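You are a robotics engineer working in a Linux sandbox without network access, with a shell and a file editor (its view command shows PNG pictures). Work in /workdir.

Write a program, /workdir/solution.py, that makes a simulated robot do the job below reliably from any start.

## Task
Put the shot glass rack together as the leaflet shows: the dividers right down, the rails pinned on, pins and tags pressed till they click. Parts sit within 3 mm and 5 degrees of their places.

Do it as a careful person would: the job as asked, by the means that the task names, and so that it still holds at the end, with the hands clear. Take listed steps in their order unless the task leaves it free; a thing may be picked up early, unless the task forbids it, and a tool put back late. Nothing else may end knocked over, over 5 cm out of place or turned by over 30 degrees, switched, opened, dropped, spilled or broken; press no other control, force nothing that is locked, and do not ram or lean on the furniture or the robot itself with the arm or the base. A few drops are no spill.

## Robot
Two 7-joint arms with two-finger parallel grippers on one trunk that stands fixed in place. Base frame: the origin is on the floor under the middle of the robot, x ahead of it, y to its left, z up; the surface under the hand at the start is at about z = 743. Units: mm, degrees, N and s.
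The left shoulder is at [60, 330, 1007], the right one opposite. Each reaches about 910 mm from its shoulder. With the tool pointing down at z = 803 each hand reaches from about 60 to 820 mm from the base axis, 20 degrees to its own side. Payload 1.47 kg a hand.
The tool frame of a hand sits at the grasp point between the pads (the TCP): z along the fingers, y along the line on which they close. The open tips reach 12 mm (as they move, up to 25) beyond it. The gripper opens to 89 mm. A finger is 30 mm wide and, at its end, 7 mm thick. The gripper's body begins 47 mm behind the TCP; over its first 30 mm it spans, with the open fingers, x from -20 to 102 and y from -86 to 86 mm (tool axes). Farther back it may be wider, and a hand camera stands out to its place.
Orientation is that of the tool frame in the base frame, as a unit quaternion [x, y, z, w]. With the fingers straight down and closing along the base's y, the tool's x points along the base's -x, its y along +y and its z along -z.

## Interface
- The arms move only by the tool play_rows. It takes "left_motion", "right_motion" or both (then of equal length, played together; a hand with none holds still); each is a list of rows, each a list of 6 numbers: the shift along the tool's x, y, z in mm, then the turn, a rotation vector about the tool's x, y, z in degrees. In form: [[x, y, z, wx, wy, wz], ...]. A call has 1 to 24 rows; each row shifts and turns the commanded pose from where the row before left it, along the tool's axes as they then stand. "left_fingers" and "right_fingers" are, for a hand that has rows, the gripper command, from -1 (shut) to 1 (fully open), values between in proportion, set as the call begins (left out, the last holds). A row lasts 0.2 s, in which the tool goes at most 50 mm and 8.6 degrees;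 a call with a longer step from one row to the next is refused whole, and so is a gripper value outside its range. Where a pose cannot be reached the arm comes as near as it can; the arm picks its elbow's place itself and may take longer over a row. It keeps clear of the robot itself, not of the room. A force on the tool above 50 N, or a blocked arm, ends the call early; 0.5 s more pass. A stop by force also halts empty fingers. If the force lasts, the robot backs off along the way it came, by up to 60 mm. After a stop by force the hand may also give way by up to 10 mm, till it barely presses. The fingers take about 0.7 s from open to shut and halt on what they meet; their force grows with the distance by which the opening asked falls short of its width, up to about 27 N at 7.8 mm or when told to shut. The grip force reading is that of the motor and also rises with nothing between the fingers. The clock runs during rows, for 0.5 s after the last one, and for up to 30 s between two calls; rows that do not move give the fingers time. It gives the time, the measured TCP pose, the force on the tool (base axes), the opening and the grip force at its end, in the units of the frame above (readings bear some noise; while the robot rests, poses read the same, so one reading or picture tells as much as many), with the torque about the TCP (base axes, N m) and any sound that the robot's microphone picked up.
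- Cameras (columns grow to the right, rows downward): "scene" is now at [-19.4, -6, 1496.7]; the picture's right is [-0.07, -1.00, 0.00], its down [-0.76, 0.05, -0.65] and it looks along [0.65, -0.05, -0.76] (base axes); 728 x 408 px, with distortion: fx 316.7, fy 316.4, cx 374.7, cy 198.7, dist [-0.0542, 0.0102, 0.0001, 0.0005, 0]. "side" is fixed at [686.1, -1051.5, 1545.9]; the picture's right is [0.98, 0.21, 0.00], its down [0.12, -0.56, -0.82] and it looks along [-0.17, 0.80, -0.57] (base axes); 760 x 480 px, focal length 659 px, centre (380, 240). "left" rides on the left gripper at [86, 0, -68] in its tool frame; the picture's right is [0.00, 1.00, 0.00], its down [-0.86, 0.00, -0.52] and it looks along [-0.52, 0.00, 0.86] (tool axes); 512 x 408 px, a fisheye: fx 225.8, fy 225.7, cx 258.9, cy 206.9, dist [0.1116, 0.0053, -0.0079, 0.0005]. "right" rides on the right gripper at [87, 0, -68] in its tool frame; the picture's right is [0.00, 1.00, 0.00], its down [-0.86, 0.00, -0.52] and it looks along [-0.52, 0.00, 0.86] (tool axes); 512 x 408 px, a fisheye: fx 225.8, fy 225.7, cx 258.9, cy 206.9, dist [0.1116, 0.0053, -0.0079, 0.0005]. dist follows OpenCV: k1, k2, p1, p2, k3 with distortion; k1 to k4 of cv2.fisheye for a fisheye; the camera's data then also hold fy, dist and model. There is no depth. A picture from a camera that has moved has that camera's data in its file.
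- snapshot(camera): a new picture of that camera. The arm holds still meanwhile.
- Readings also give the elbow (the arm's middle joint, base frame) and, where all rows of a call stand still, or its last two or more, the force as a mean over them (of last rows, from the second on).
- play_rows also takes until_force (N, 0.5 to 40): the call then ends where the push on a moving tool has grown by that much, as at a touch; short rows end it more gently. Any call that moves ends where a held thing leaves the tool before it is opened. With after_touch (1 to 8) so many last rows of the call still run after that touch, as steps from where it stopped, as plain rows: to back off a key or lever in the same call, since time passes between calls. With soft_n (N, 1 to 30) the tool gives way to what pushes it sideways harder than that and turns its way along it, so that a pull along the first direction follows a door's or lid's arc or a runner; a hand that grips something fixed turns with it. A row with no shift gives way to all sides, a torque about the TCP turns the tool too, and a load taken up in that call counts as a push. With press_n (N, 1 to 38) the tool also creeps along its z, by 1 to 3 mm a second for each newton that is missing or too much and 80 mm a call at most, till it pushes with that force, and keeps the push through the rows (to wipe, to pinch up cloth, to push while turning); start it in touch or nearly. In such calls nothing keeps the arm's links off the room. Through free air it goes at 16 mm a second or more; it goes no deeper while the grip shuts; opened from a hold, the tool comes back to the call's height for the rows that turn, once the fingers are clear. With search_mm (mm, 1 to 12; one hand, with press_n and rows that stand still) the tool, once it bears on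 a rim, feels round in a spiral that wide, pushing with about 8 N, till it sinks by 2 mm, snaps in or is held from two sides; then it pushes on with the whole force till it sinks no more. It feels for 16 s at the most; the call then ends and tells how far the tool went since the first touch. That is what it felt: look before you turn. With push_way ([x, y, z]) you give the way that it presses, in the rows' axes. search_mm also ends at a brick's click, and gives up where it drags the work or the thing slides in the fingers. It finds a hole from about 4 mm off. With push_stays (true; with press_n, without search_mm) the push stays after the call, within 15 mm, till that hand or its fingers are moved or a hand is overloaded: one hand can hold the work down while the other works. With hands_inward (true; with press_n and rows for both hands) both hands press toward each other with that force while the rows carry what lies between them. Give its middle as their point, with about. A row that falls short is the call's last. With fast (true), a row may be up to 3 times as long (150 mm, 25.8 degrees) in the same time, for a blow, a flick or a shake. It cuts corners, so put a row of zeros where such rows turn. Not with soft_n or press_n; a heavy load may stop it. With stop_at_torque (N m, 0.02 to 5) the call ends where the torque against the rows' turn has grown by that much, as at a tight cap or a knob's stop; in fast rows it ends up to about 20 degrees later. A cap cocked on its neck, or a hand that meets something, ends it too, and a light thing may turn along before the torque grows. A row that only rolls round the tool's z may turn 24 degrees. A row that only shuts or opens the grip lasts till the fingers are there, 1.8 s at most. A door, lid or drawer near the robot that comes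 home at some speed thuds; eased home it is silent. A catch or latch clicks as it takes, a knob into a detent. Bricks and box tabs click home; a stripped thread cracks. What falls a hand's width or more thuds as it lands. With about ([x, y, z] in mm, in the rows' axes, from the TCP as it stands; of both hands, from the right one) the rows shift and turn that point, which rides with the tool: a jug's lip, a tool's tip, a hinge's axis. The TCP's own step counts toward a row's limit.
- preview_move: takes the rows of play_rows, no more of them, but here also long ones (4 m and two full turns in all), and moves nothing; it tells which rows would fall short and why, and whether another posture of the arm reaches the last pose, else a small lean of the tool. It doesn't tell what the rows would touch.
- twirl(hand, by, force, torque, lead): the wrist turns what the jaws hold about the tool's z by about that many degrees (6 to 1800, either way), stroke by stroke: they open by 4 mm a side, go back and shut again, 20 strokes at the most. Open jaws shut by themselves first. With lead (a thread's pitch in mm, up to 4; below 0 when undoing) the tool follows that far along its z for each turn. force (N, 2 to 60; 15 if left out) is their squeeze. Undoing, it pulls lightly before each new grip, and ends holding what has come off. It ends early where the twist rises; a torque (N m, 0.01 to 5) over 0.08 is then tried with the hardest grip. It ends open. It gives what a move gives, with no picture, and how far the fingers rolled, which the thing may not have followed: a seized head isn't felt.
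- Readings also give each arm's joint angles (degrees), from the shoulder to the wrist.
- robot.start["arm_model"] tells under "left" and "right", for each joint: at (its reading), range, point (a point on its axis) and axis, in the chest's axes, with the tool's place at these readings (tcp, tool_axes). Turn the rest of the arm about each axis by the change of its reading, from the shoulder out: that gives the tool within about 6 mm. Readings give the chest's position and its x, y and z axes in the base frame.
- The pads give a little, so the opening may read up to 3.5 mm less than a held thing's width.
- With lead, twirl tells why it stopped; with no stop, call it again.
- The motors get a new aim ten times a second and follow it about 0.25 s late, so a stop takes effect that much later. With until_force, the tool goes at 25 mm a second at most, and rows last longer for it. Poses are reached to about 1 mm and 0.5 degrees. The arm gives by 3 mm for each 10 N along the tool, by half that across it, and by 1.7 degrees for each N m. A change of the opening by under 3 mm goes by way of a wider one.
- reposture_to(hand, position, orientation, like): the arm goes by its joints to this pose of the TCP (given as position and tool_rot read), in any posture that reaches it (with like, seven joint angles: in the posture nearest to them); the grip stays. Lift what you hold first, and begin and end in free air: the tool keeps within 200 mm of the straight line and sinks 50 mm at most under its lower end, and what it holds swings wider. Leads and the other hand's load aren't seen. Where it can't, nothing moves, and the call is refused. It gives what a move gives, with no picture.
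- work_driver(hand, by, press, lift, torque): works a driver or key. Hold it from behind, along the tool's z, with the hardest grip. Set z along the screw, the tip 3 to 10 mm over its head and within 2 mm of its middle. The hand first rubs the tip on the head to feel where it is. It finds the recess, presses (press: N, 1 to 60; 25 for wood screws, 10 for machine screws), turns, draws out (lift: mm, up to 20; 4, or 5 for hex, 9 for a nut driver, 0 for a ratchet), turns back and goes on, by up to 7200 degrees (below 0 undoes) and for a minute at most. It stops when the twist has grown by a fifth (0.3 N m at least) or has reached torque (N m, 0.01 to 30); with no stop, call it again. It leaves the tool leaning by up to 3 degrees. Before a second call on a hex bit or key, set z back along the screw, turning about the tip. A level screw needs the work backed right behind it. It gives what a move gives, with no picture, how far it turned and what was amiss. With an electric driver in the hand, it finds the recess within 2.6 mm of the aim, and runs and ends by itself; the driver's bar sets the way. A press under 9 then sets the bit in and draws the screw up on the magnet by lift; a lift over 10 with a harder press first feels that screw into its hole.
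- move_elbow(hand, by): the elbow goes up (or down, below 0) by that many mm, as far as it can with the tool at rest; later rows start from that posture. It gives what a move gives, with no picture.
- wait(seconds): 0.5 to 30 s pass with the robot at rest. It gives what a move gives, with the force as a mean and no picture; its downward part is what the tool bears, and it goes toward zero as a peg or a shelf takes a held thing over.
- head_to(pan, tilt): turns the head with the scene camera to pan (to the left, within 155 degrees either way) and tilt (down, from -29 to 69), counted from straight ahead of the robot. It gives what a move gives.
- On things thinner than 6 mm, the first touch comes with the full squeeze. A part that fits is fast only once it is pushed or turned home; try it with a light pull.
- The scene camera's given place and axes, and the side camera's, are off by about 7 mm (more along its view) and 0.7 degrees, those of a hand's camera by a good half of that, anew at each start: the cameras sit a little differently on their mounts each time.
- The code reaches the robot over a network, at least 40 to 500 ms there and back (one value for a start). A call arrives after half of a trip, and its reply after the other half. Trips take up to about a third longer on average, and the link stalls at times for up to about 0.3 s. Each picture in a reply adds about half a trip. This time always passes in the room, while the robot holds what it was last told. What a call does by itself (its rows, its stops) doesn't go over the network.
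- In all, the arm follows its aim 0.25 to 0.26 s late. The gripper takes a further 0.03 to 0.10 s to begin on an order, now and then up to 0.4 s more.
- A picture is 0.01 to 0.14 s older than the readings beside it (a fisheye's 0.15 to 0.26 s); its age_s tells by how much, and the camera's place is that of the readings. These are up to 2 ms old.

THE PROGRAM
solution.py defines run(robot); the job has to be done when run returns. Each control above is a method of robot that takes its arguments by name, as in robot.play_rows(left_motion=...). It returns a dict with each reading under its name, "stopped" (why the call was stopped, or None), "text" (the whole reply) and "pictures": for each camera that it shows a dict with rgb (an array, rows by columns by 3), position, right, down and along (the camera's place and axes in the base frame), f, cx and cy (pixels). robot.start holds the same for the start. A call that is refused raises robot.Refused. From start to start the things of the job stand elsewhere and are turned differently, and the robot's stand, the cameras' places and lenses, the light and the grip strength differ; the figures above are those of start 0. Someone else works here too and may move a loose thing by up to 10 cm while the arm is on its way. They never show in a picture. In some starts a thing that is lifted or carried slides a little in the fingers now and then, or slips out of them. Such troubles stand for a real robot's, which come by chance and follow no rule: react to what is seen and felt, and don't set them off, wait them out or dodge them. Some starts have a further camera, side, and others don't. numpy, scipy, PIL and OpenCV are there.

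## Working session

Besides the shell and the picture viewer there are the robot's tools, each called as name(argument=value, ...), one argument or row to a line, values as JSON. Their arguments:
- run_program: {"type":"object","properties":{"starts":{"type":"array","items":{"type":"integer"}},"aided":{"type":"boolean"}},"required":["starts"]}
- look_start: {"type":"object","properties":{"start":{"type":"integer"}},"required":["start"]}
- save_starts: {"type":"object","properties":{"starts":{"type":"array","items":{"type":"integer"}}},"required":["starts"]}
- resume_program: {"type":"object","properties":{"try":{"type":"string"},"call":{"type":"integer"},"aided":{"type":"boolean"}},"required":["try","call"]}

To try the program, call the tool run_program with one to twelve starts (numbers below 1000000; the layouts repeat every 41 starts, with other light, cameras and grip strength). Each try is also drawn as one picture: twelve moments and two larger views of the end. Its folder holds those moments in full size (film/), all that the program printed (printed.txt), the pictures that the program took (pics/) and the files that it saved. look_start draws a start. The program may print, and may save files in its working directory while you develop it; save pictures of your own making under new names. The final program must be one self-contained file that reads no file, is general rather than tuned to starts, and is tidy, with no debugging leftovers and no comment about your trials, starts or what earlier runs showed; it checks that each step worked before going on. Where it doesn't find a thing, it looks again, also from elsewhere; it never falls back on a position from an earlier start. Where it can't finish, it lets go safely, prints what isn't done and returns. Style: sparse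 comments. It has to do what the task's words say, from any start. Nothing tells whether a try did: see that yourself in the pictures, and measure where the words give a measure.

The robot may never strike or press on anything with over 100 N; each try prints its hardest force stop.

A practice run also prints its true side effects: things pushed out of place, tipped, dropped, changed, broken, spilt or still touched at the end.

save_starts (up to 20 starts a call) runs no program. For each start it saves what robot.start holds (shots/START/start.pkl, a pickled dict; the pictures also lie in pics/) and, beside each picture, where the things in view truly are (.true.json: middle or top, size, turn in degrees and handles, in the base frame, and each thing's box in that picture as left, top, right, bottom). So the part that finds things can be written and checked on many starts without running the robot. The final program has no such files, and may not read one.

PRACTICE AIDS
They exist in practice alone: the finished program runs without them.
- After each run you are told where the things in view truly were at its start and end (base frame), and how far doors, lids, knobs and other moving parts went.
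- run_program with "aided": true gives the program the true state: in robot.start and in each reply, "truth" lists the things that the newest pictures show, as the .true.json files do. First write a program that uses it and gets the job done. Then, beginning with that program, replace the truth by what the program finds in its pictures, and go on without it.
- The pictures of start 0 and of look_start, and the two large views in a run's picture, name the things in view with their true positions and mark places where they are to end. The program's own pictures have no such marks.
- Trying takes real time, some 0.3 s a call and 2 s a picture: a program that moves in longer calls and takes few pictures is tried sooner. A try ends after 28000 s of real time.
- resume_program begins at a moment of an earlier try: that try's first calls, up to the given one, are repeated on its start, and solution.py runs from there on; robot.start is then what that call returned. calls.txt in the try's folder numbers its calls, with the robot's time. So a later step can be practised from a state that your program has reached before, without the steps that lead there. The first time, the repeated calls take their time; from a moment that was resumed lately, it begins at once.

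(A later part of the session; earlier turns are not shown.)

```bash
cd /workdir && cat src/e_arms.py src/f_plans.py
```

```text
STILL = [[0.0] * 6]
BACK = 55.0
TRAVEL_HEIGHTS = (880.0, 930.0, 1000.0)
PARKED_JOINTS = [42.0, -37.0, -48.0, 136.0, -28.0, 73.0, -101.0]


def shoulder(hand):
    return vec(60, 330 * SIDE[hand], 1007)


def toward_shoulder(hand, pose):
    """The flange's place, and the way from it to the wrist joint (tool axes)."""
    flange = pose(vec(0, 0, -247))
    return flange, unit((shoulder(hand) - flange) @ pose.R * vec(1, 1, 0))


def spare_reach(hand, pose):
    flange, way = toward_shoulder(hand, pose)
    return 640 - np.linalg.norm(flange + 76 * pose.R @ way - shoulder(hand))


def wrist_roll(hand, pose):
    """About where the last joint stands at this pose; it ends near 175 degrees either way."""
    return wrap(SIDE[hand] * heading(-toward_shoulder(hand, pose)[1]) - 5)


def strain(hand, pose):
    """How awkward a pose is for the arm; infinite out of reach."""
    spare = spare_reach(hand, pose)
    if spare < 0 or spare > 470:
        return np.inf
    return max(0, abs(wrist_roll(hand, pose)) - 140) / 20 + max(0, 25 - spare) / 25


def within_reach(hand, pose, spare=12):
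    for _ in range(3):
        inward = unit(at_height(shoulder(hand) - pose(vec(0, 0, -247)), 0))
        pose = pose.shifted(inward * max(0, spare - spare_reach(hand, pose)))
    return pose


def viewpoint(target, yaw, distance, pitch=0.0):
    R = down(yaw, pitch)
    return Pose(target - R @ (CAMERA_AT + distance * CAMERA_WAY), R)


def outlook(hand, target, yaw, distance):
    """A pose to see the target from, leaning outward as far as the reach asks."""
    sideways = unit(np.cross(target - shoulder(hand), Z))
    for lean in range(0, 50, 6):
        R = turn(sideways, lean) @ down(yaw)
        pose = Pose(target - R @ (CAMERA_AT + distance * CAMERA_WAY), R)
        if spare_reach(hand, pose) > 20:
            break
    return within_reach(hand, pose)


def lean_and_yaw(R):
    lean = turn_between(-Z, R[:, 2])
    return turn_vector(lean), heading(-(lean.T @ R)[:, 0])


def sweep(start, goal, step=46.0, rounds=0):
    """Poses a row apart from start to goal, turning the short way plus so many full rounds."""
    (lean, yaw), (last_lean, last_yaw) = lean_and_yaw(start.R), lean_and_yaw(goal.R)
    by = wrap(last_yaw - yaw) + 360 * rounds
    count = int(max(1, np.ceil(np.linalg.norm(goal.p - start.p) / step), abs(by) // 8.4))
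    while True:
        poses = [Pose(start.p + t * (goal.p - start.p),
                      Rotation.from_rotvec(lean + t * (last_lean - lean), degrees=True).as_matrix() @ down(yaw + t * by))
                 for t in np.linspace(0, 1, count + 1)]
        if np.linalg.norm(np.array(rows_along(poses))[:, 3:], axis=1).max() < 8.4:
            return poses[1:]
        count += 1


def rows_along(poses):
    return [a.offset_to(b).tolist() for a, b in zip(poses, poses[1:])]


class Arms:
    def __init__(self, robot):
        self.robot, self.reading = robot, robot.start
        self.cameras = {}
        self.held = dict.fromkeys(HANDS)
        self.dropped_at = []
        self.clicks = 0

    def pose(self, hand):
        return Pose(self.reading[hand + "_position"], Rotation.from_quat(self.reading[hand + "_tool_rot"]).as_matrix())

    def gap(self, hand):
        return self.reading[hand + "_finger_gap"]

    def loads(self):
        return [load.moved(self.pose(hand)) for hand, load in self.held.items() if load]

    def body(self, hand, gap=None):
        """Boxes of the hand and its load, in the tool frame."""
        return finger_boxes(gap or self.gap(hand)) + HAND_BODY + (self.held[hand].boxes() if self.held[hand] else [])

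    def boxes(self, hand):
        return [box.moved(self.pose(hand)) for box in self.body(hand)]

    def view_of(self, hand, picture):
        other = OTHER[hand]
        hiding = [box.moved(self.pose(hand)) for box in finger_boxes(self.gap(hand))]
        hiding += [box.moved(self.pose(other)) for box in finger_boxes(self.gap(other)) + HAND_BODY]
        if hand not in self.cameras:
            self.cameras[hand] = Camera(picture)
        return View(picture, self.cameras[hand], hiding)

    def look(self, hand):
        return self.view_of(hand, self.robot.snapshot(camera=hand)["pictures"][hand])

    def note(self, reading):
        self.reading = reading
        heard = str(reading.get("heard") or "")
        self.clicks += "snap" in heard or "click" in heard
        for hand, load in self.held.items():
            if load and self.gap(hand) < 1:
                self.held[hand] = None
                self.dropped_at.append(self.pose(hand)(load.pose.p))
                raise Setback(f"the {load.shape.name} slipped from the {hand} hand")

    def play(self, hand, rows, gap=None, **options):
        """Plays the rows; tells whether they ran to their end."""
        if gap is not None:
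            options[hand + "_fingers"] = float(np.clip(gap / 44.5 - 1, -1, 1))
        for first in range(0, len(rows), 24):
            self.note(self.robot.play_rows(**{hand + "_motion": rows[first:first + 24]}, **options))
            if self.reading["stopped"]:
                return False
        return True

    def grip(self, hand, gap):
        for _ in range(4):
            before = self.gap(hand)
            self.play(hand, STILL * 3, gap)
            if abs(self.gap(hand) - (gap or before)) < 1:
                return

    def let_go(self, hand, spare=14):
        self.held[hand] = None
        self.grip(hand, self.gap(hand) + spare)

    def move(self, hand, goal, step=46.0, **options):
        start = self.pose(hand)
        return self.play(hand, rows_along([start] + sweep(start, goal, step)) + STILL * 2, **options)

    def feel(self, hand, goal, force, step):
        """Goes straight on till the push has grown by force; tells whether it got to the goal untouched."""
        start = self.pose(hand)
        return self.play(hand, rows_along([start] + sweep(start, goal, step)) + STILL, until_force=force)

    def withdraw(self, hand, by=BACK):
        self.move(hand, self.pose(hand).nudged(-by * np.eye(6)[2]), 15)

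    def near(self, hand, goal, mm, degrees):
        error = self.pose(hand).offset_to(goal)
        return np.linalg.norm(error[:3]) < mm and np.linalg.norm(error[3:]) < degrees

    def settle(self, hand, goal, mm=0.7):
        for _ in range(6):
            if self.near(hand, goal, mm, 0.3) or not self.move(hand, goal, 12):
                break
        if not self.near(hand, goal, 2.5, 1.2):
            raise Setback(f"the {hand} hand does not get to its place")

    def reaches(self, hand, poses):
        kept = poses[::-1][::-(-len(poses) // 23)][::-1]
        rows = rows_along([self.pose(hand)] + kept)
        try:
            return "fall short" not in self.robot.preview_move(**{hand + "_motion": rows})["text"]
        except self.robot.Refused:
            return False

    def routes(self, hand, goal):
        """For each way to turn the wrist, routes from the shortest to the highest, and the room they need."""
        start = self.pose(hand)
        (_, yaw), (_, last_yaw) = lean_and_yaw(start.R), lean_and_yaw(goal.R)
        by = wrap(last_yaw - yaw)
        roll = self.reading[hand + "_joint angles"][6] + SIDE[hand] * by

        def over(height, rounds, *hub):
            ends = [within_reach(hand, Pose(at_height(end.p, max(height, end.p[2])), end.R)) for end in (start, goal)]
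            stops = [ends[0]] + [Pose(p, end.R) for p in hub for end in ends] + [ends[1]]
            legs = [sweep(a, b, rounds=rounds * (i == len(hub))) for i, (a, b) in enumerate(zip(stops, stops[1:]))]
            return sweep(start, ends[0]) + sum(legs, []) + sweep(ends[1], goal, 30), 18

        for rounds in sorted((0, -int(np.sign(by))), key=lambda rounds: abs(roll + SIDE[hand] * 360 * rounds)):
            if abs(roll + SIDE[hand] * 360 * rounds) < 235:
                yield [(sweep(start, goal, rounds=rounds), 25)] + [over(height, rounds) for height in TRAVEL_HEIGHTS]
                yield [over(TRAVEL_HEIGHTS[-1], rounds, vec(470, 280 * SIDE[hand], TRAVEL_HEIGHTS[-1]))]

    def route(self, hand, goal, then, obstacles, gap):
        points = skin_of(self.body(hand, max(gap or 0, self.gap(hand))), 18)
        obstacles = obstacles + self.boxes(OTHER[hand])
        at_start, at_goal = clearance(self.pose(hand)(points), obstacles), clearance(goal(points), obstacles)
        if at_goal < 4:
            return None
        for routes in self.routes(hand, goal):
            clear = (poses for poses, room in routes
                     if all(clearance(pose(points), obstacles) > min(room, at_start - 2, at_goal - 2) for pose in poses))
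            poses = next(clear, None)
            if poses and self.reaches(hand, poses + then):
                return poses
        return None

    def park(self, hand, obstacles):
        goal = Pose(vec(400, 430 * SIDE[hand], 980), down(70 * SIDE[hand]))
        if self.near(hand, goal, 15, 4):
            return
        try:
            self.travel(hand, [[goal]], obstacles, make_room=False)
        except NoWay:
            self.move(hand, within_reach(hand, Pose(at_height(self.pose(hand).p, 1000), self.pose(hand).R)))
            self.note(self.robot.reposture_to(hand=hand, position=goal.p.tolist(), like=PARKED_JOINTS,
                                              orientation=Rotation.from_matrix(goal.R).as_quat().tolist()))

    def travel(self, hand, options, obstacles, gap=None, make_room=True):
        """Goes to the first pose of the first option whose poses are all in reach; gives that option's index."""
        for parked in (None, OTHER[hand], hand)[:3 if make_room else 1]:
            if parked:
                self.park(parked, obstacles)
            for index, (goal, *then) in enumerate(options):
                poses = self.route(hand, goal, then, obstacles, gap)
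                if poses:
                    if not self.play(hand, rows_along([self.pose(hand)] + poses) + STILL * 3, gap):
                        raise Setback(f"the {hand} hand was stopped on its way: {self.reading['stopped']}")
                    if self.near(hand, goal, 15, 4):
                        return index
        raise NoWay(f"the {hand} hand finds no way to where it is needed")


FIT, PASS, MOVE = 0.0, 3.0, 7.0


def tool_axes(ahead, closing):
    return np.array([np.cross(closing, ahead), closing, ahead], float).T


class Grip:
    """A way to hold a thing, in its own axes: where the tips go, the way the fingers point and close.

    It serves to FIT the thing, to PASS it to the other hand, or only to MOVE it to a better place.
    The tips may stay higher by slack and come down to air above the ground; the fingers may lean by leeway.
    """

    def __init__(self, use, tips, ahead, closing, width, cost=0.0, slack=2.0, air=1.2, leeway=47):
        self.use, self.tips, self.ahead, self.closing = use, vec(*tips), ahead, closing
        self.width, self.cost, self.slack, self.air, self.leeway = width, cost, slack, air, leeway


def plate_grips(on_top, across):
    return ([Grip(FIT, (x, 0, 7), -Z, Y, 3, x / 60) for x in on_top]
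            + [Grip(PASS, (x, 0, -7), Z, Y, 3) for x in on_top]
            + [Grip(PASS, (x, 2, 0), Y, Z, 54, slack=0.8, air=-0.5) for x in across])


def end_grips():
    """Pinches of a pin from head to tip, for where it lies along a wall."""
    for skew, aside in itertools.product(range(-24, 25, 6), range(-12, 13, 2)):
        R, tip = turn(X, skew), PIN_H * np.sin(np.radians(skew))
        if abs(aside - tip) < 13.5 and abs(aside + tip) < 16 and (abs(aside) > 5 or not aside):
            cost = 1 + abs(skew) / 20 + (abs(aside - tip) / 10) ** 3
            yield Grip(MOVE, 7 * X + aside * R @ Y, X, R @ Z, 37, cost, 3.5, 0.5, 14)


GRIPS = {
    LONG: plate_grips((0, 30, 60, 90), (-30, 30)),
    SHORT: plate_grips((0, 60), (0, -60, 60)),
    RAIL: [Grip(FIT, (x, 0, -2), -Z, Y, 19, x / 60) for x in (0, 45, 95)] + [Grip(PASS, (30, 4, 0), Y, Z, 12)],
    PIN: [Grip(FIT, (0, 0, 9), -Z, Y, 18, leeway=8), Grip(PASS, (0, 0, 0), Z, Y, 8, 1)]
    + [Grip(PASS, (6, 0, z), X, Y, 8, cost, 8) for z, cost in ((-13.5, 0), (-17, 0.7), (-21, 2.5))]
    + [Grip(MOVE, (6, 0, z), X, Y, 18, 0, 3.5) for z in (12, 22)] + list(end_grips()),
    TAG: [Grip(FIT, (0, 0, 1), -Z, Y, 10), Grip(FIT, (0, 0, 7.5), -Z, Y, 10, 2.5, leeway=16),
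          Grip(FIT, (0, 0, 4), -Z, X, 30, 2), Grip(PASS, (0, 0, 0), Z, Y, 10),
          Grip(PASS, (0, 4, -14), Y, X, 30, 0, 3.5), Grip(PASS, (5, 0, -14), X, Y, 10),
          Grip(MOVE, (0, 4, 0), Y, X, 30, 0, 5.5), Grip(MOVE, (0, 4, 0), Y, Z, 25, 0, 5.5)],
    RACK: [Grip(FIT, (RACK_L - WALL / 2, 0, 30), -Z, X, WALL)],
}


def symmetries(shape):
    turns = [turn(Z, by) for by in range(0, 360, 30 if shape is PIN else 180)]
    return [Pose(R=R) for R in turns + ([R @ turn(X, 180) for R in turns] if shape is RAIL else [])]


@functools.cache
def hand_skin(gap):
    boxes = finger_boxes(gap)
    return np.concatenate([skin_of(boxes[0::4] + boxes[1::4], 4.5), skin_of(boxes[2::4] + boxes[3::4], 11),
                           skin_of(HAND_BODY, 20)])


def tightness(room):
    return np.inf if room < -1.5 else 4 * np.exp(-room / 2.5)


class Hold:
    """A planned grasp: the thing as it will lie in the fingers, and the tool's pose and opening."""

    def __init__(self, hand, thing, load, use, width, pose, cost):
        self.hand, self.thing, self.load, self.use = hand, thing, load, use
        self.width, self.pose, self.cost = width, pose, cost
        self.gap = self.aside = None


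def grasp_poses(pose, grip, ground):
    """Tool poses for the grip on a thing at this pose, with what they cost."""
    closing, ahead = pose.R @ grip.closing, pose.R @ grip.ahead
    if grip.use == MOVE and abs(closing[2]) < 0.4:
        closing = unit(at_height(closing, 0))
    plumb = unit(closing * closing[2] - Z)
    ways = [turn(closing, lean) @ plumb for lean in (0, -15, 15, -30, 30, -45, 45)]
    for way in ways + [ahead] * int(grip.use != MOVE and angle(ahead, plumb) > 3):
        off, lean = angle(way, ahead), angle(way, -Z)
        if off > grip.leeway or lean > 50:
            continue
        R, tips = tool_axes(way, closing), pose(grip.tips)
        rim = vec(*itertools.product(range(-15, 16, 5), (-grip.width / 2 - 12, grip.width / 2 + 12), [0])) @ R.T

        def too_low(tips):
            return (ground(tips + rim) + grip.air - (tips + rim)[:, 2]).max()

        if too_low(tips) > 0 and abs(R[2, 0]) > 0.2 and grip.use == MOVE and grip.leeway > 20:
            tips = tips + R[:, 0] * np.clip(too_low(tips) / R[2, 0], -9, 9)
        short = too_low(tips)
        if short < grip.slack:
            tool = Pose(tips + max(short, 0) * Z - tip_reach(grip.width) * way, R)
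            yield from ((tool @ Pose(R=turn(Z, by)), off / 25 + lean / 30 + max(short, 0) / 5) for by in (0, 180))


def holds_on(thing, hands, ground):
    """All grasps of a lying thing that these hands reach. Small things may be left to swivel into the jaws."""
    shape, pose, sames = thing.shape, thing.pose, symmetries(thing.shape)
    if shape is PIN and abs(pose.R[2, 2]) < 0.8:
        pose, sames = Pose(pose.p, tool_axes(pose.R[:, 2], unit(np.cross(Z, pose.R[:, 2])))), sames[::6]
    for swivel in (0, -22, 22) if shape is TAG else (0,):
        swivelled = Thing(shape, Pose(pose.p, turn(Z, swivel) @ pose.R))
        for grip, same in itertools.product(GRIPS[shape], sames):
            use = MOVE if swivel else grip.use
            for (tool, cost), hand in itertools.product(grasp_poses(swivelled.pose @ same, grip, ground), hands):
                cost += use + grip.cost + abs(swivel) / 10 + strain(hand, tool)
                if np.isfinite(cost):
                    yield Hold(hand, thing, swivelled.moved(tool.inverse()), use, grip.width, tool, cost)


def open_for(hold, boxes):
    """Chooses the opening, and a sidestep to come down clear of a wall; gives the cost of the hand's tightness."""
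    if hold.thing.shape is PIN and hold.use == PASS and clearance(hand_skin(hold.width), hold.load.boxes()) < -1.2:
        return np.inf
    near = [box for box in boxes if box.distance(hold.pose.p) < 260]
    own, options = hold.thing.boxes() * (hold.thing.shape is not RACK), [(np.inf, 0, 0)]
    for spare, narrowness in ((16, 0), (10, 0.5), (5, 2)):
        points = hand_skin(hold.width + spare)
        there = clearance(hold.pose(points), near)
        for aside in (0, -3.5, 3.5)[:3 * (there > -1.5) if there < 3 else 1]:
            room = min(clearance(hold.pose(points + vec(aside, 0, -back)), near) for back in (0, 25))
            cost = narrowness + tightness(room) + (aside != 0) * (0.5 + max(0, -there))
            options.append((cost + 3 * (clearance(hold.pose(points + aside * X), own) < 0.5), hold.width + spare, aside))
        if min(options)[0] < 1:
            break
    cost, hold.gap, hold.aside = min(options)
    return cost


def seats(hand, load, place, gap, boxes):
    """Costs and tool poses that bring the load to this place, the best first."""
    found = []
    for same in symmetries(load.shape):
        tool = place @ same @ load.pose.inverse()
        if tool.R[2, 2] < -0.65:
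            cost = strain(hand, tool) + strain(hand, tool.shifted(80 * Z)) + abs(wrist_roll(hand, tool)) / 300
            if np.isfinite(cost):
                found.append((cost + tightness(clearance(tool(hand_skin(gap)), boxes)) / 2, same))
    return sorted([seat for seat in found if np.isfinite(seat[0])], key=lambda seat: seat[0])


def takings(load, gap):
    """Grasps to fit it with, for the other hand, of a load in a tool frame: cost, width and tool pose."""
    giver = finger_boxes(gap) + HAND_BODY
    for grip, same, by in itertools.product(GRIPS[load.shape], symmetries(load.shape), (0, 180)):
        if grip.use == FIT and not (load.shape is PIN and by):
            tips = grip.tips + (load.shape is TAG) * vec(0, 0, 4 - grip.tips[2])
            taker = load.pose @ same @ Pose(tips - tip_reach(grip.width) * grip.ahead,
                                            tool_axes(grip.ahead, grip.closing) @ turn(Z, by))
            points = hand_skin(grip.width + 14)
            room = min(clearance(taker(points), giver), clearance(taker(points[points[:, 2] < -25]), giver) - 8)
            if room > 1:
                yield grip.cost + tightness(room), grip.width, taker


def meetings(hand, load, gap, place, boxes):
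    """Where to pass a load on: cost, the giver's pose, the taker's grip width and its pose in the giver's frame."""
    found = []
    points = np.r_[skin_of(load.boxes() + HAND_BODY, 40)]
    for cost, width, taker in takings(load, gap):
        facing = turn_between(unit(Z - taker.R[:, 2]), -SIDE[hand] * Y)
        middle = facing @ (Z + taker.R[:, 2])
        plumb = np.degrees(np.arctan2(middle[0], -middle[2]))
        for spin, yaw in itertools.product(range(-180, 180, 30), (0, -25, 25)):
            R = turn(Z, yaw) @ turn(Y, plumb + spin) @ facing
            giver = Pose(place - R @ load.pose.p, R)
            leans = angle(R[:, 2], -Z), angle(R @ taker.R[:, 2], -Z)
            if max(leans) < 100:
                found.append((cost + sum(leans) / 60 + abs(yaw) / 50 + strain(hand, giver)
                              + strain(OTHER[hand], giver @ taker), giver, width, taker))
    for cost, giver, width, taker in sorted(found, key=lambda meeting: meeting[0]):
        if np.isfinite(cost) and min(clearance(giver(points), boxes),
                                     clearance((giver @ taker)(skin_of(HAND_BODY, 40)), boxes)) > 20:
            yield cost, giver, width, taker


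def arm_line(hand, tool):
    return np.linspace(shoulder(hand), tool(vec(0, 0, -270)), 12)


def vantages(hand, now, points, hiding, other):
    """Poses, the best first, from which the hand sees the points from another side than the other hand."""
    found, target = [], points.mean(0)
    seen_from = unit(at_height(other(CAMERA_AT) - target, 0))
    poses = [viewpoint(target, yaw, distance, pitch) for yaw in range(0, 360, 20)
             for distance, pitch in ((205, 25), (245, 22), (290, 15))]
    for pose in [now] + poses:
        eye = pose(CAMERA_AT)
        arms_apart = np.linalg.norm(arm_line(hand, pose)[:, None] - arm_line(OTHER[hand], other), axis=-1).min()
        cost = (strain(hand, pose) + 3 * abs(unit(at_height(eye - target, 0)) @ seen_from) ** 2
                + np.linalg.norm(eye - target) / 60 + max(0, 260 - arms_apart) / 25 + 0.7 * (pose is not now)
                + max(0, angle(target - eye, pose.R @ CAMERA_WAY) - 12) / 8
                + 5 * np.mean(np.any([box.hides(eye, points, -0.3) for box in hiding], axis=0)))
        if np.isfinite(cost):
            found.append((cost, pose))
    return [pose for _, pose in sorted(found, key=lambda vantage: vantage[0])]
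```

```bash
cd /workdir && cat src/g_bench.py
```

```text
class Slot:
    """A place in the rack, how deep its part goes in, and the force that seats it."""

    def __init__(self, shape, place, yaw, depth, force):
        self.shape, self.pose, self.depth, self.force = shape, flat(place, yaw), depth, force
        self.done = False


def slots():
    """In the leaflet's order."""
    return ([Slot(LONG, (0, y, FLOOR + PLATE_H), 0, 55, 10) for y in (-30, 30)]
            + [Slot(SHORT, (x, 0, FLOOR + PLATE_H), 90, 55, 10) for x in (0, -60, 60)]
            + [Slot(RAIL, (0, y, RACK_H + RAIL_H), 0, 0, 3) for y in (-POST_Y, POST_Y)]
            + [Slot(PIN, (x, y, RACK_H + 2 * RAIL_H - 6.5), 0, 25, 18) for y in (-POST_Y, POST_Y) for x in (-POST_X, POST_X)]
            + [Slot(TAG, (x, 0, RACK_H - 2.5), 90, 15, 5) for x in (WALL / 2 - RACK_L, RACK_L - WALL / 2)])


# Where each kind of part is sought first, from the mat's middle, and how far round that.
AREAS = {LONG: ((0, 200), (160, 170)), SHORT: ((0, 250), (160, 170)), RAIL: ((0, -190), (200, 160)),
         PIN: ((-80, -270), (300, 240)), TAG: ((130, -300), (230, 180))}
RESTING = (4, 4, 0.7, 1, 1, 6)


class Bench:
    """What lies where, kept up to date with the hands' cameras."""

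    def __init__(self, arms):
        self.arms, self.slots = arms, slots()
        self.mat = self.rack = None
        self.things = []

    def loose(self, shape):
        return [thing for thing in self.things if thing.shape is shape]

    def placed(self, slot):
        return Thing(slot.shape, self.rack.pose @ slot.pose)

    def fitted(self):
        return [self.placed(slot) for slot in self.slots if slot.done]

    def standing(self, without=None):
        """Boxes of all that stands above the bench and the mat."""
        things = [thing for thing in self.things if thing is not without] + self.fitted()
        return [box for box in self.mat.boxes() if box.corners()[:, 2].max() > MAT_Z + 2] + boxes_of(things)

    def obstacles(self):
        if self.mat is None:
            return [Box.span((200, 1000), (-900, 900), (600, 815)), Box(Pose((887, 20, 871), turn(Y, 36)), (4, 900, 166))]
        return self.standing() + [BENCH.moved(Pose((0, 0, MAT_Z - BENCH_Z)))]

    def ground(self, points):
        x, y, _ = np.abs(self.mat.pose.local(points)).T
        return np.where((x < MAT_X + 1.5) & ((y < MAT_Y + 1.5) | (y > 420)), MAT_Z, BENCH_Z)

    def look_from(self, hand, poses):
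        self.arms.travel(hand, [[pose] for pose in poses], self.obstacles(), None if self.arms.held[hand] else 89)
        return self.arms.look(hand)

    def look_at(self, hand, target, yaw, distance):
        poses = [outlook(hand, target, yaw * SIDE[hand] + by, distance + more) for by, more in ((0, 0), (25, 30), (-25, 30))]
        return self.look_from(hand, poses)

    def look_round(self, place, distance=220):
        free = [hand for hand in HANDS if not self.arms.held[hand]] or HANDS
        hand = min(free, key=lambda hand: np.linalg.norm(place - shoulder(hand)))
        views = []
        for yaw in (160, 75, -10):
            with contextlib.suppress(Setback):
                views.append(self.look_at(hand, at_height(place, MAT_Z + 15), yaw, distance))
        if len(views) < 2:
            raise Setback("no good view of the bench")
        return views

    def survey_rack(self):
        """Finds the rack and the mat, and checks the cameras on the rack's mesh."""
        overview = [self.look_from(hand, [Pose(vec(400, y * SIDE[hand], 1010), down()) for y in (210, 260)]) for hand in HANDS]
        centre, views, rack = meshes(overview, vec(630, 30, 0), (200, 250)), [], None
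        for hand in HANDS:
            self.arms.park(OTHER[hand], self.obstacles())
            for yaw, distance in ((0, 215), (90, 190), (170, 215), (235, 205)):
                views.append(self.look_at(hand, at_height(centre, MAT_Z + 32), yaw, distance))
                if rack is None:
                    centre = meshes(views[-1:], centre, (130, 130))
                    found = search(views[-1:], RACK, centre, (50, 50), floors=(MAT_Z - 4, MAT_Z, MAT_Z + 4))
                    if found and found[0].quality > 0.7:
                        rack, centre = found[0], found[0].pose.p
        if rack is None:
            raise Setback("the rack is not in sight")
        self.rack = Thing(RACK, calibrate(views, rack.pose))
        found = search(overview, MAT, at_height(self.rack.pose.p, 0), (130, 130), self.rack.boxes())
        if not found or found[0].quality < FAINT:
            raise Setback("the mat is not in sight")
        self.mat, self.things = found[0], [self.rack]

    def survey_parts(self):
        stations = {"right": ((130, -300, 170), (130, -300, 20), (0, -270, 90), (-130, -300, 170), (-130, -260, 10),
                              (-250, -150, 80)),
                    "left": ((0, 240, 170), (0, 220, 120), (0, 220, 60), (0, 240, 5))}
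        for hand, shapes in (("right", (RAIL, PIN, TAG)), ("left", (LONG, SHORT))):
            views = []
            for x, y, yaw in stations[hand]:
                with contextlib.suppress(Setback):
                    views.append(self.look_at(hand, self.mat.pose((x, y, 15)), yaw, 240))
            for shape in shapes:
                centre, half = AREAS[shape]
                self.take_stock(views, shape, self.mat.pose((*centre, 0)), half)

    def take_stock(self, views, shape, centre, half, on_rack=False):
        """Renews what is known of this kind of part within half of centre."""
        self.things = [thing for thing in self.things
                       if thing.shape is not shape or (np.abs(thing.pose.p - centre)[:2] > half).any()]
        known = [thing for thing in self.things + self.fitted() + self.arms.loads() if thing.shape is shape]
        wanted = sum(slot.shape is shape for slot in self.slots) - len(known)
        floors = (BENCH_Z + 1.5, MAT_Z + 2) if shape in (PIN, TAG) else (MAT_Z - 1,)
        floors += (BENCH_Z + RACK_H, BENCH_Z + RACK_H + 2 * RAIL_H) * on_rack
        if wanted > 0 and views:
            found = search(views, shape, centre, half, self.standing() + boxes_of(self.arms.loads()), floors, wanted, known)
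            self.things += [thing for thing in found[:wanted] if thing.quality > FAINT]

    def seek(self, shape, place):
        views = self.look_round(place, 220 if shape in (PIN, TAG) else 250)
        self.take_stock(views, shape, place, (140, 140), np.linalg.norm((place - self.rack.pose.p)[:2]) < 220)

    def hunt(self, shape):
        """Looks for a missing part: where one fell, where such parts lie, then all over the bench."""
        grid = [(x, y, 0) for x in (-260, -60, 130) for y in (-380, -140, 100, 340)]
        grid.sort(key=lambda place: np.linalg.norm(np.subtract(place[:2], AREAS[shape][0])))
        places = self.arms.dropped_at[::-1] + [self.mat.pose((*AREAS[shape][0], 0))] + list(self.mat.pose(grid))
        self.arms.dropped_at = []
        for place in places:
            with contextlib.suppress(Setback):
                self.seek(shape, place)
            if self.loose(shape):
                return
        raise Unfinished(f"no {shape.name} is to be found")

    def locate_rack(self, views):
        """Fits the rack as built so far; seeks it anew if it has been moved."""
        hiding = boxes_of(self.fitted() + self.arms.loads())
        shape = copy.copy(RACK)
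        for slot in self.slots:
            if slot.done and slot.shape in (LONG, SHORT):
                marks = slot.shape.marks @ slot.pose.R.T
                marks[:, 0] += slot.pose.p
                shape.marks = np.concatenate([shape.marks, marks])
        rack = refit(views, Thing(shape, self.rack.pose), hiding, (3, 3, 0.3, 0.1, 0.1, 2), np.eye(3))
        if rack.quality < 0.5:
            raise RackMoved("the rack is not where it was")
        self.rack.pose = rack.pose

    def seek_rack(self):
        views = self.look_round(self.rack.pose.p, 250)
        found = search(views, RACK, self.rack.pose.p, (130, 130), floors=(BENCH_Z, MAT_Z))
        if not found or found[0].quality < FAINT:
            raise Setback("the rack is not in sight")
        pose = found[0].pose
        self.rack.pose = pose @ Pose(R=turn(Z, 180 * (pose.R[:, 0] @ self.rack.pose.R[:, 0] < 0)))

    def recheck(self, thing, view):
        """Corrects a lying thing's pose; tells how far that moves any corner."""
        found = refit([view], thing, self.standing(thing) + boxes_of(self.arms.loads()), RESTING, np.eye(3))
        if found.quality < CLEAR:
            return np.inf
        moved = np.linalg.norm(found.pose(thing.shape.corners) - thing.pose(thing.shape.corners), axis=1).max()
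        thing.pose, thing.quality = found.pose, found.quality
        return moved

    def misplacement(self, slot, views):
        """The part at a slot as the views show it, and its offset from its place (mm, degrees)."""
        others = [self.placed(other) for other in self.slots if other.done and other is not slot]
        place = self.placed(slot)
        found = refit(views, place, boxes_of(others + [self.rack]), (2, 2, 2, 1.5, 1.5, 1.5), place.pose.R)
        return found, place.pose.offset_to(found.pose)
```

```bash
cd /workdir && cat src/h_job.py
```

```text
class Job:
    def __init__(self, robot):
        self.arms = Arms(robot)
        self.bench = Bench(self.arms)
        self.holds = {}
        self.failed = []
        self.work_place = None

    def travel(self, hand, options, gap=None, make_room=True):
        return self.arms.travel(hand, options, self.bench.obstacles(), gap, make_room)

    def meeting_places(self, hand, load, gap):
        for z in (865, 910):
            yield from meetings(hand, load, gap, vec(self.bench.mat.pose.p[0] - 90, 0, z), self.bench.obstacles())

    def choose(self, things, hands, further):
        """The best grasp of any of the things; further tells what a grasp will cost later on."""
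        holds = [hold for thing in things for hold in holds_on(thing, hands, self.bench.ground)]
        for hold in holds:
            hold.cost += 10 * max(0, SURE - hold.thing.quality) + np.linalg.norm(hold.pose.p - shoulder(hold.hand)) / 200
            hold.cost += 2.5 * sum(np.linalg.norm(pose.offset_to(hold.pose)) < 14 for pose in self.failed)
        standing = {thing: self.bench.standing(thing) for thing in things}
        best, least = None, np.inf
        for hold in sorted(holds, key=lambda hold: hold.cost):
            for addition in (lambda: open_for(hold, standing[hold.thing]), lambda: further(hold)):
                if hold.cost < least:
                    hold.cost += addition()
            if hold.cost < least:
                best, least = hold, hold.cost
        if best is None:
            raise Setback(f"there is no way to grasp the {things[0].shape.name}")
        return best

    def pick(self, hold):
        """Takes the thing up; gives False if it had moved, so that the grasp needs planning anew."""
        arms, bench, hand, thing = self.arms, self.bench, hold.hand, hold.thing
        self.failed.append(hold.pose)
        self.travel(hand, [[hold.pose @ Pose(-BACK * Z), hold.pose]], hold.gap)
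        before = thing.pose
        moved = bench.recheck(thing, arms.look(hand))
        if moved > 5:
            self.failed.pop()
            if np.isinf(moved) and thing is bench.rack:
                bench.seek_rack()
            elif np.isinf(moved):
                bench.seek(thing.shape, thing.pose.p)
            return False
        spin = turn(Z, turn_vector(thing.pose.R @ before.R.T)[2])
        goal = Pose(at_height(thing.pose.p, before.p[2]) + spin @ (hold.pose.p - before.p), spin @ hold.pose.R)
        arms.settle(hand, goal @ Pose((hold.aside, 0, -26)))
        if arms.feel(hand, goal @ Pose(hold.aside * X), 4, 2.5) and hold.aside:
            arms.feel(hand, goal, 3, 0.7)
        if arms.near(hand, goal, 3, 3):
            arms.grip(hand, 0)
        if not max(1.2, hold.width - 3.6) < arms.gap(hand) < hold.width + 2.5:
            arms.grip(hand, hold.gap)
            arms.withdraw(hand)
            if thing is not bench.rack:
                bench.seek(thing.shape, thing.pose.p)
            raise Setback(f"the grasp missed the {thing.shape.name}")
        self.failed.pop()
        bench.things.remove(thing)
        short = arms.pose(hand).local(goal.p) * vec(1, 0, 1)
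        arms.held[hand], self.holds[hand] = hold.load.moved(Pose(short)), hold
        arms.move(hand, arms.pose(hand).shifted(30 * Z), 8)
        if thing is not bench.rack:
            arms.withdraw(hand, 35)
        return True

    def fetch(self, shape, hands, further, things=None):
        for _ in range(4):
            if not self.bench.loose(shape):
                self.bench.hunt(shape)
            known = [thing for thing in things or () if thing in self.bench.things]
            hold = self.choose(known or self.bench.loose(shape), hands, further)
            if self.pick(hold):
                return hold.hand
        raise Setback(f"the {shape.name} is not where it was seen")

    def put_down(self, hand, tools):
        """Lowers the load till it rests, at the first of these tool poses that is in reach."""
        arms = self.arms
        tool = tools[self.travel(hand, [[tool.shifted(35 * Z), tool] for tool in tools])]
        if arms.feel(hand, tool.shifted(8 * Z), 4, 4):
            arms.feel(hand, tool.shifted(-14 * Z), 4, 1.5)
        thing = arms.held[hand].moved(arms.pose(hand))
        arms.let_go(hand)
        arms.withdraw(hand, 70)
        return thing

    def lay_aside(self, hand):
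        bench, load, options = self.bench, self.arms.held[hand], []
        boxes = bench.standing() + (Thing(RACK, self.work_place).boxes() if self.work_place else [])
        points = np.r_[skin_of(load.boxes(), 15), skin_of(finger_boxes(40), 25)]
        for x, y, yaw in itertools.product(range(-270, 60, 30), range(-330, 331, 30), (0, 90)):
            R = turn(Z, yaw * SIDE[hand]) @ self.holds[hand].pose.R
            tool = Pose(bench.mat.pose((x, y, 0)) - R @ load.pose.p, R)
            corners = tool(load.pose(load.shape.corners))
            tool = tool.shifted((bench.ground(corners) - corners[:, 2]).max() * Z)
            on_edge = abs(x + MAT_X) < np.ptp(corners[:, 0]) / 2 + 30
            cost = strain(hand, tool) + np.hypot(x + 70, y - 40 * SIDE[hand]) / 100 + 3 * on_edge
            if np.isfinite(cost) and corners[:, 0].min() > 300:
                options.append((cost + (50 - min(clearance(tool(points), boxes), 50)) / 3, tool))
        thing = self.put_down(hand, [tool for _, tool in sorted(options, key=lambda option: option[0])[:4]])
        bench.seek(thing.shape, thing.pose.p)

    def carry_rack(self):
        """Stands the rack in front of the mat, its long walls across."""
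        arms, bench, rack = self.arms, self.bench, self.bench.rack
        parts = [thing for thing in bench.things if thing is not rack]

        def in_the_way(place):
            room = [Box(place, (RACK_L + 35, RACK_W + 15, 200))]
            return [thing for thing in parts if clearance(skin_of(thing.boxes(), 10), room) < 0]

        places = [flat((bench.mat.pose.p[0] - MAT_X - RACK_W - 12, y, BENCH_Z), 90) for y in (0, 25, -25, 50, -50)]
        self.work_place = min(places, key=lambda place: len(in_the_way(place)))
        for thing in in_the_way(self.work_place):
            self.lay_aside(self.fetch(thing.shape, HANDS, lambda hold: MOVE - hold.use, [thing]))
        for thing in bench.loose(LONG):
            if not arms.loads() and clearance(skin_of(thing.boxes(), 10), rack.boxes()) < 6:
                arms.park(self.fetch(LONG, ["left"], lambda hold: 0, [thing]), bench.obstacles())

        def set_down(load):
            turned = 180 * (self.work_place.R[:, 0] @ rack.pose.R[:, 0] < 0)
            return self.work_place @ Pose(R=turn(Z, turned)) @ load.pose.inverse()

        hand = self.fetch(RACK, [hand for hand in HANDS if not arms.held[hand]],
                          lambda hold: strain(hold.hand, set_down(hold.load)) + 5 * (hold.pose.R[2, 2] > -0.99))
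        try:
            pose = self.put_down(hand, [set_down(arms.held[hand])]).pose
            rack.pose = flat(at_height(pose.p, BENCH_Z), pose.yaw)
        finally:
            bench.things.append(rack)

    def measure_load(self, hand, views):
        arms, load = self.arms, self.arms.held[hand]
        tool = arms.pose(hand)
        spread = (3, 0.8, 3, 4, 5, 3) if load.shape in (PIN, TAG) else (8, 0.8, 3, 2, 2, 0.8)
        found = refit(views, load.moved(tool), self.bench.standing(), spread, tool.R)
        if found.quality < CLEAR:
            raise Setback(f"the {load.shape.name} in the {hand} hand is not clear")
        arms.held[hand] = found.moved(tool.inverse())

    def pass_on(self, giver):
        arms, taker = self.arms, OTHER[giver]
        plans = list(itertools.islice(self.meeting_places(giver, arms.held[giver], arms.gap(giver)), 40))
        for _, pose, width, grasp in plans[::4] + plans[:1]:
            with contextlib.suppress(NoWay):
                self.travel(giver, [[pose]])
                self.travel(taker, [[pose @ grasp @ Pose(-BACK * Z), pose @ grasp]], width + 14, make_room=False)
                break
        else:
            raise Setback("the hands find no place to meet")
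        grasp = arms.held[giver].pose.inverse() @ grasp
        self.measure_load(giver, [arms.look(hand) for hand in HANDS])
        goal = arms.pose(giver) @ arms.held[giver].pose @ grasp
        arms.settle(taker, goal @ Pose(-22 * Z))
        if arms.feel(taker, goal, 4, 2.5):
            arms.settle(taker, goal, 1.0)
            arms.grip(taker, 0)
        if not max(1.2, width - 3.6) < arms.gap(taker) < width + 2.5:
            arms.grip(taker, width + 14)
            arms.withdraw(taker)
            raise Setback("the hand-over missed")
        arms.held[taker] = Thing(arms.held[giver].shape, grasp.inverse())
        self.holds[taker] = Hold(taker, None, arms.held[taker], FIT, width, Pose(R=down(60 * SIDE[taker])), 0)
        arms.let_go(giver)
        arms.withdraw(giver, 80)
        return taker

    def watch(self, hand, points):
        """Brings the other hand's camera to bear on the points; gives both cameras' views."""
        arms, other = self.arms, OTHER[hand]
        hiding = self.bench.standing() + [box.moved(arms.pose(hand)) for box in finger_boxes(arms.gap(hand)) + HAND_BODY]
        points_of_hand = skin_of(arms.body(other, 89), 25)
        poses = (pose for pose in vantages(other, arms.pose(other), points, hiding, arms.pose(hand))
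                 if clearance(pose(points_of_hand), hiding + boxes_of(arms.loads())) > 30)
        poses = list(itertools.islice(poses, 8))
        if not (poses and arms.near(other, poses[0], 1, 1) and arms.gap(other) > 80):
            self.travel(other, [[pose] for pose in poses], 89, make_room=False)
        return [arms.look(hand), arms.look(other)]

    def insert(self, hand, slot):
        arms, bench = self.arms, self.bench

        def seat(same):
            return bench.placed(slot).pose @ same @ arms.held[hand].pose.inverse()

        ways = [same for _, same in seats(hand, arms.held[hand], bench.placed(slot).pose, arms.gap(hand) + 14, bench.standing())]
        same = ways[self.travel(hand, [[seat(same).shifted((slot.depth + 24) * Z), seat(same)] for same in ways[:4]])]
        for _ in range(2):
            expected = seat(same)
            part = arms.held[hand].moved(arms.pose(hand))
            views = self.watch(hand, np.r_[part.pose(slot.shape.clues[0][1][::5]), bench.placed(slot).pose([(0, 0, 30)])])
            bench.locate_rack(views)
            self.measure_load(hand, views)
            if np.linalg.norm(expected.offset_to(seat(same))) < 6:
                break
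            arms.settle(hand, seat(same).shifted((slot.depth + 16) * Z), 1.5)
        goal, aside = seat(same), np.zeros(3)
        if slot.shape is PIN:
            aside = self.rail_offset(slot, views)
        clicks = arms.clicks
        arms.settle(hand, goal.shifted(aside + (slot.depth + 4) * Z), 0.6)
        entered = slot.depth == 0 or arms.feel(hand, goal.shifted(aside + (slot.depth - 9) * Z), 4, 1.5)
        if entered and slot.depth > 20:
            if np.linalg.norm(aside) > 0.8:
                arms.move(hand, goal.shifted((slot.depth - 9) * Z), 1)
            arms.feel(hand, goal.shifted(6 * Z), 7, 3 if slot.depth > 30 else 1.5)
        if arms.pose(hand).p[2] - goal.p[2] < max(slot.depth - 7, 7):
            arms.feel(hand, goal.shifted(-(3 + 0.3 * slot.force) * Z), slot.force, 1)
        clicked = arms.clicks > clicks
        if not clicked and arms.pose(hand).p[2] - goal.p[2] > (5 if slot.shape in (PIN, TAG) else 2.5):
            arms.move(hand, arms.pose(hand).shifted((goal.p[2] + slot.depth + 20 - arms.pose(hand).p[2]) * Z), 6)
            raise Setback(f"the {slot.shape.name} did not go in")
        arms.let_go(hand)
        arms.withdraw(hand)
        if slot.shape in (PIN, TAG) and not clicked:
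            clicked = self.press(hand, slot)
        self.confirm(slot, [arms.look(hand), arms.look(OTHER[hand])], clicked)

    def rail_offset(self, slot, views):
        """How far the rail's hole lies beside the post's."""
        rail = next(other for other in self.bench.slots if other.shape is RAIL and other.pose.p[1] == slot.pose.p[1])
        found, _ = self.bench.misplacement(rail, views)
        offset = at_height(found.pose((slot.pose.p[0], 0, 0)) - self.bench.placed(slot).pose.p, 0)
        if found.quality < CLEAR or np.linalg.norm(offset) > 12:
            raise Setback("the rail is not in its place")
        return offset

    def press(self, hand, slot):
        """Presses a part home with shut fingers; tells whether it clicked."""
        arms, clicks = self.arms, self.arms.clicks
        top = self.bench.placed(slot).pose(slot.shape.corners[:, 2].max() * Z)
        tool = Pose(top + tip_reach(0) * Z, down(lean_and_yaw(arms.pose(hand).R)[1]))
        arms.grip(hand, 0)
        arms.settle(hand, tool.shifted(14 * Z))
        arms.feel(hand, tool.shifted(-(2 + 0.5 * slot.force) * Z), 1.6 * slot.force, 1)
        arms.withdraw(hand)
        return arms.clicks > clicks

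    def confirm(self, slot, views, clicked):
        bench = self.bench
        slot.done = True
        with contextlib.suppress(RackMoved):
            bench.locate_rack(views)
        found, offset = bench.misplacement(slot, views)
        if slot.shape in (PIN, TAG):
            slot.done = clicked
        else:
            slot.done = found.quality > FAINT and np.linalg.norm(offset[:3]) < 2.2 and np.linalg.norm(offset[3:]) < 2.5
        if not slot.done:
            if found.quality > CLEAR:
                bench.things.append(found)
            else:
                self.arms.dropped_at.append(found.pose.p)
            raise Setback(f"the {slot.shape.name} does not sit right")

    def cost_to_fit(self, hold, slot):
        """What is still to do after this grasp; one that leads nowhere serves to move the part."""
        bench, ways = self.bench, []
        if hold.use == FIT:
            ways = seats(hold.hand, hold.load, bench.placed(slot).pose, hold.width + 14, bench.standing(hold.thing))
        if hold.use == PASS:
            ways = list(itertools.islice(self.meeting_places(hold.hand, hold.load, hold.width), 1))
        if ways:
            return ways[0][0] / 2
        cost, hold.use = MOVE - hold.use, MOVE
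        return cost

    def fill(self, slot):
        arms = self.arms
        for hand in HANDS:
            if arms.held[hand] and arms.held[hand].shape is not slot.shape:
                self.lay_aside(hand)
        hand = next((hand for hand in HANDS if arms.held[hand]), None)
        hand = hand or self.fetch(slot.shape, HANDS, lambda hold: self.cost_to_fit(hold, slot))
        if self.holds[hand].use == MOVE:
            self.lay_aside(hand)
            return
        if self.holds[hand].use == PASS:
            hand = self.pass_on(hand)
        self.insert(hand, slot)

    def attempt(self, step, done, tries):
        """Repeats a step till done() holds; a load that fails twice running is laid down and taken anew."""
        arms, failures = self.arms, 0
        for _ in range(tries):
            if done():
                return
            try:
                if failures >= 2:
                    failures = 0
                    for hand in HANDS:
                        if arms.held[hand] and arms.held[hand].shape is not RACK:
                            self.lay_aside(hand)
                try:
                    step()
                except RackMoved:
                    self.bench.seek_rack()
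            except (Setback, arms.robot.Refused) as trouble:
                print(f"Trying again: {trouble}.")
                failures = failures + 1 if arms.loads() else 0
        if not done():
            raise Unfinished("a step keeps failing")

    def work(self):
        bench = self.bench
        self.attempt(bench.survey_rack, lambda: bench.mat is not None, 4)
        bench.survey_parts()
        self.attempt(self.carry_rack, lambda: self.work_place and np.linalg.norm(bench.rack.pose.p - self.work_place.p) < 30, 5)
        for slot in bench.slots:
            self.attempt(lambda: self.fill(slot), lambda: slot.done, 9)

    def finish(self):
        for hand in HANDS:
            with contextlib.suppress(Setback, self.arms.robot.Refused):
                if self.arms.held[hand]:
                    self.lay_aside(hand)
            with contextlib.suppress(Setback, self.arms.robot.Refused):
                self.arms.park(hand, self.bench.obstacles())


def run(robot):
    job = Job(robot)
    try:
        job.work()
        print("The rack is together.")
    except Unfinished as trouble:
        missing = collections.Counter(slot.shape.name for slot in job.bench.slots if not slot.done)
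        print(f"Not finished, {trouble}. Not fitted: " + ", ".join(f"{count} x {name}" for name, count in missing.items()))
    job.finish()
```

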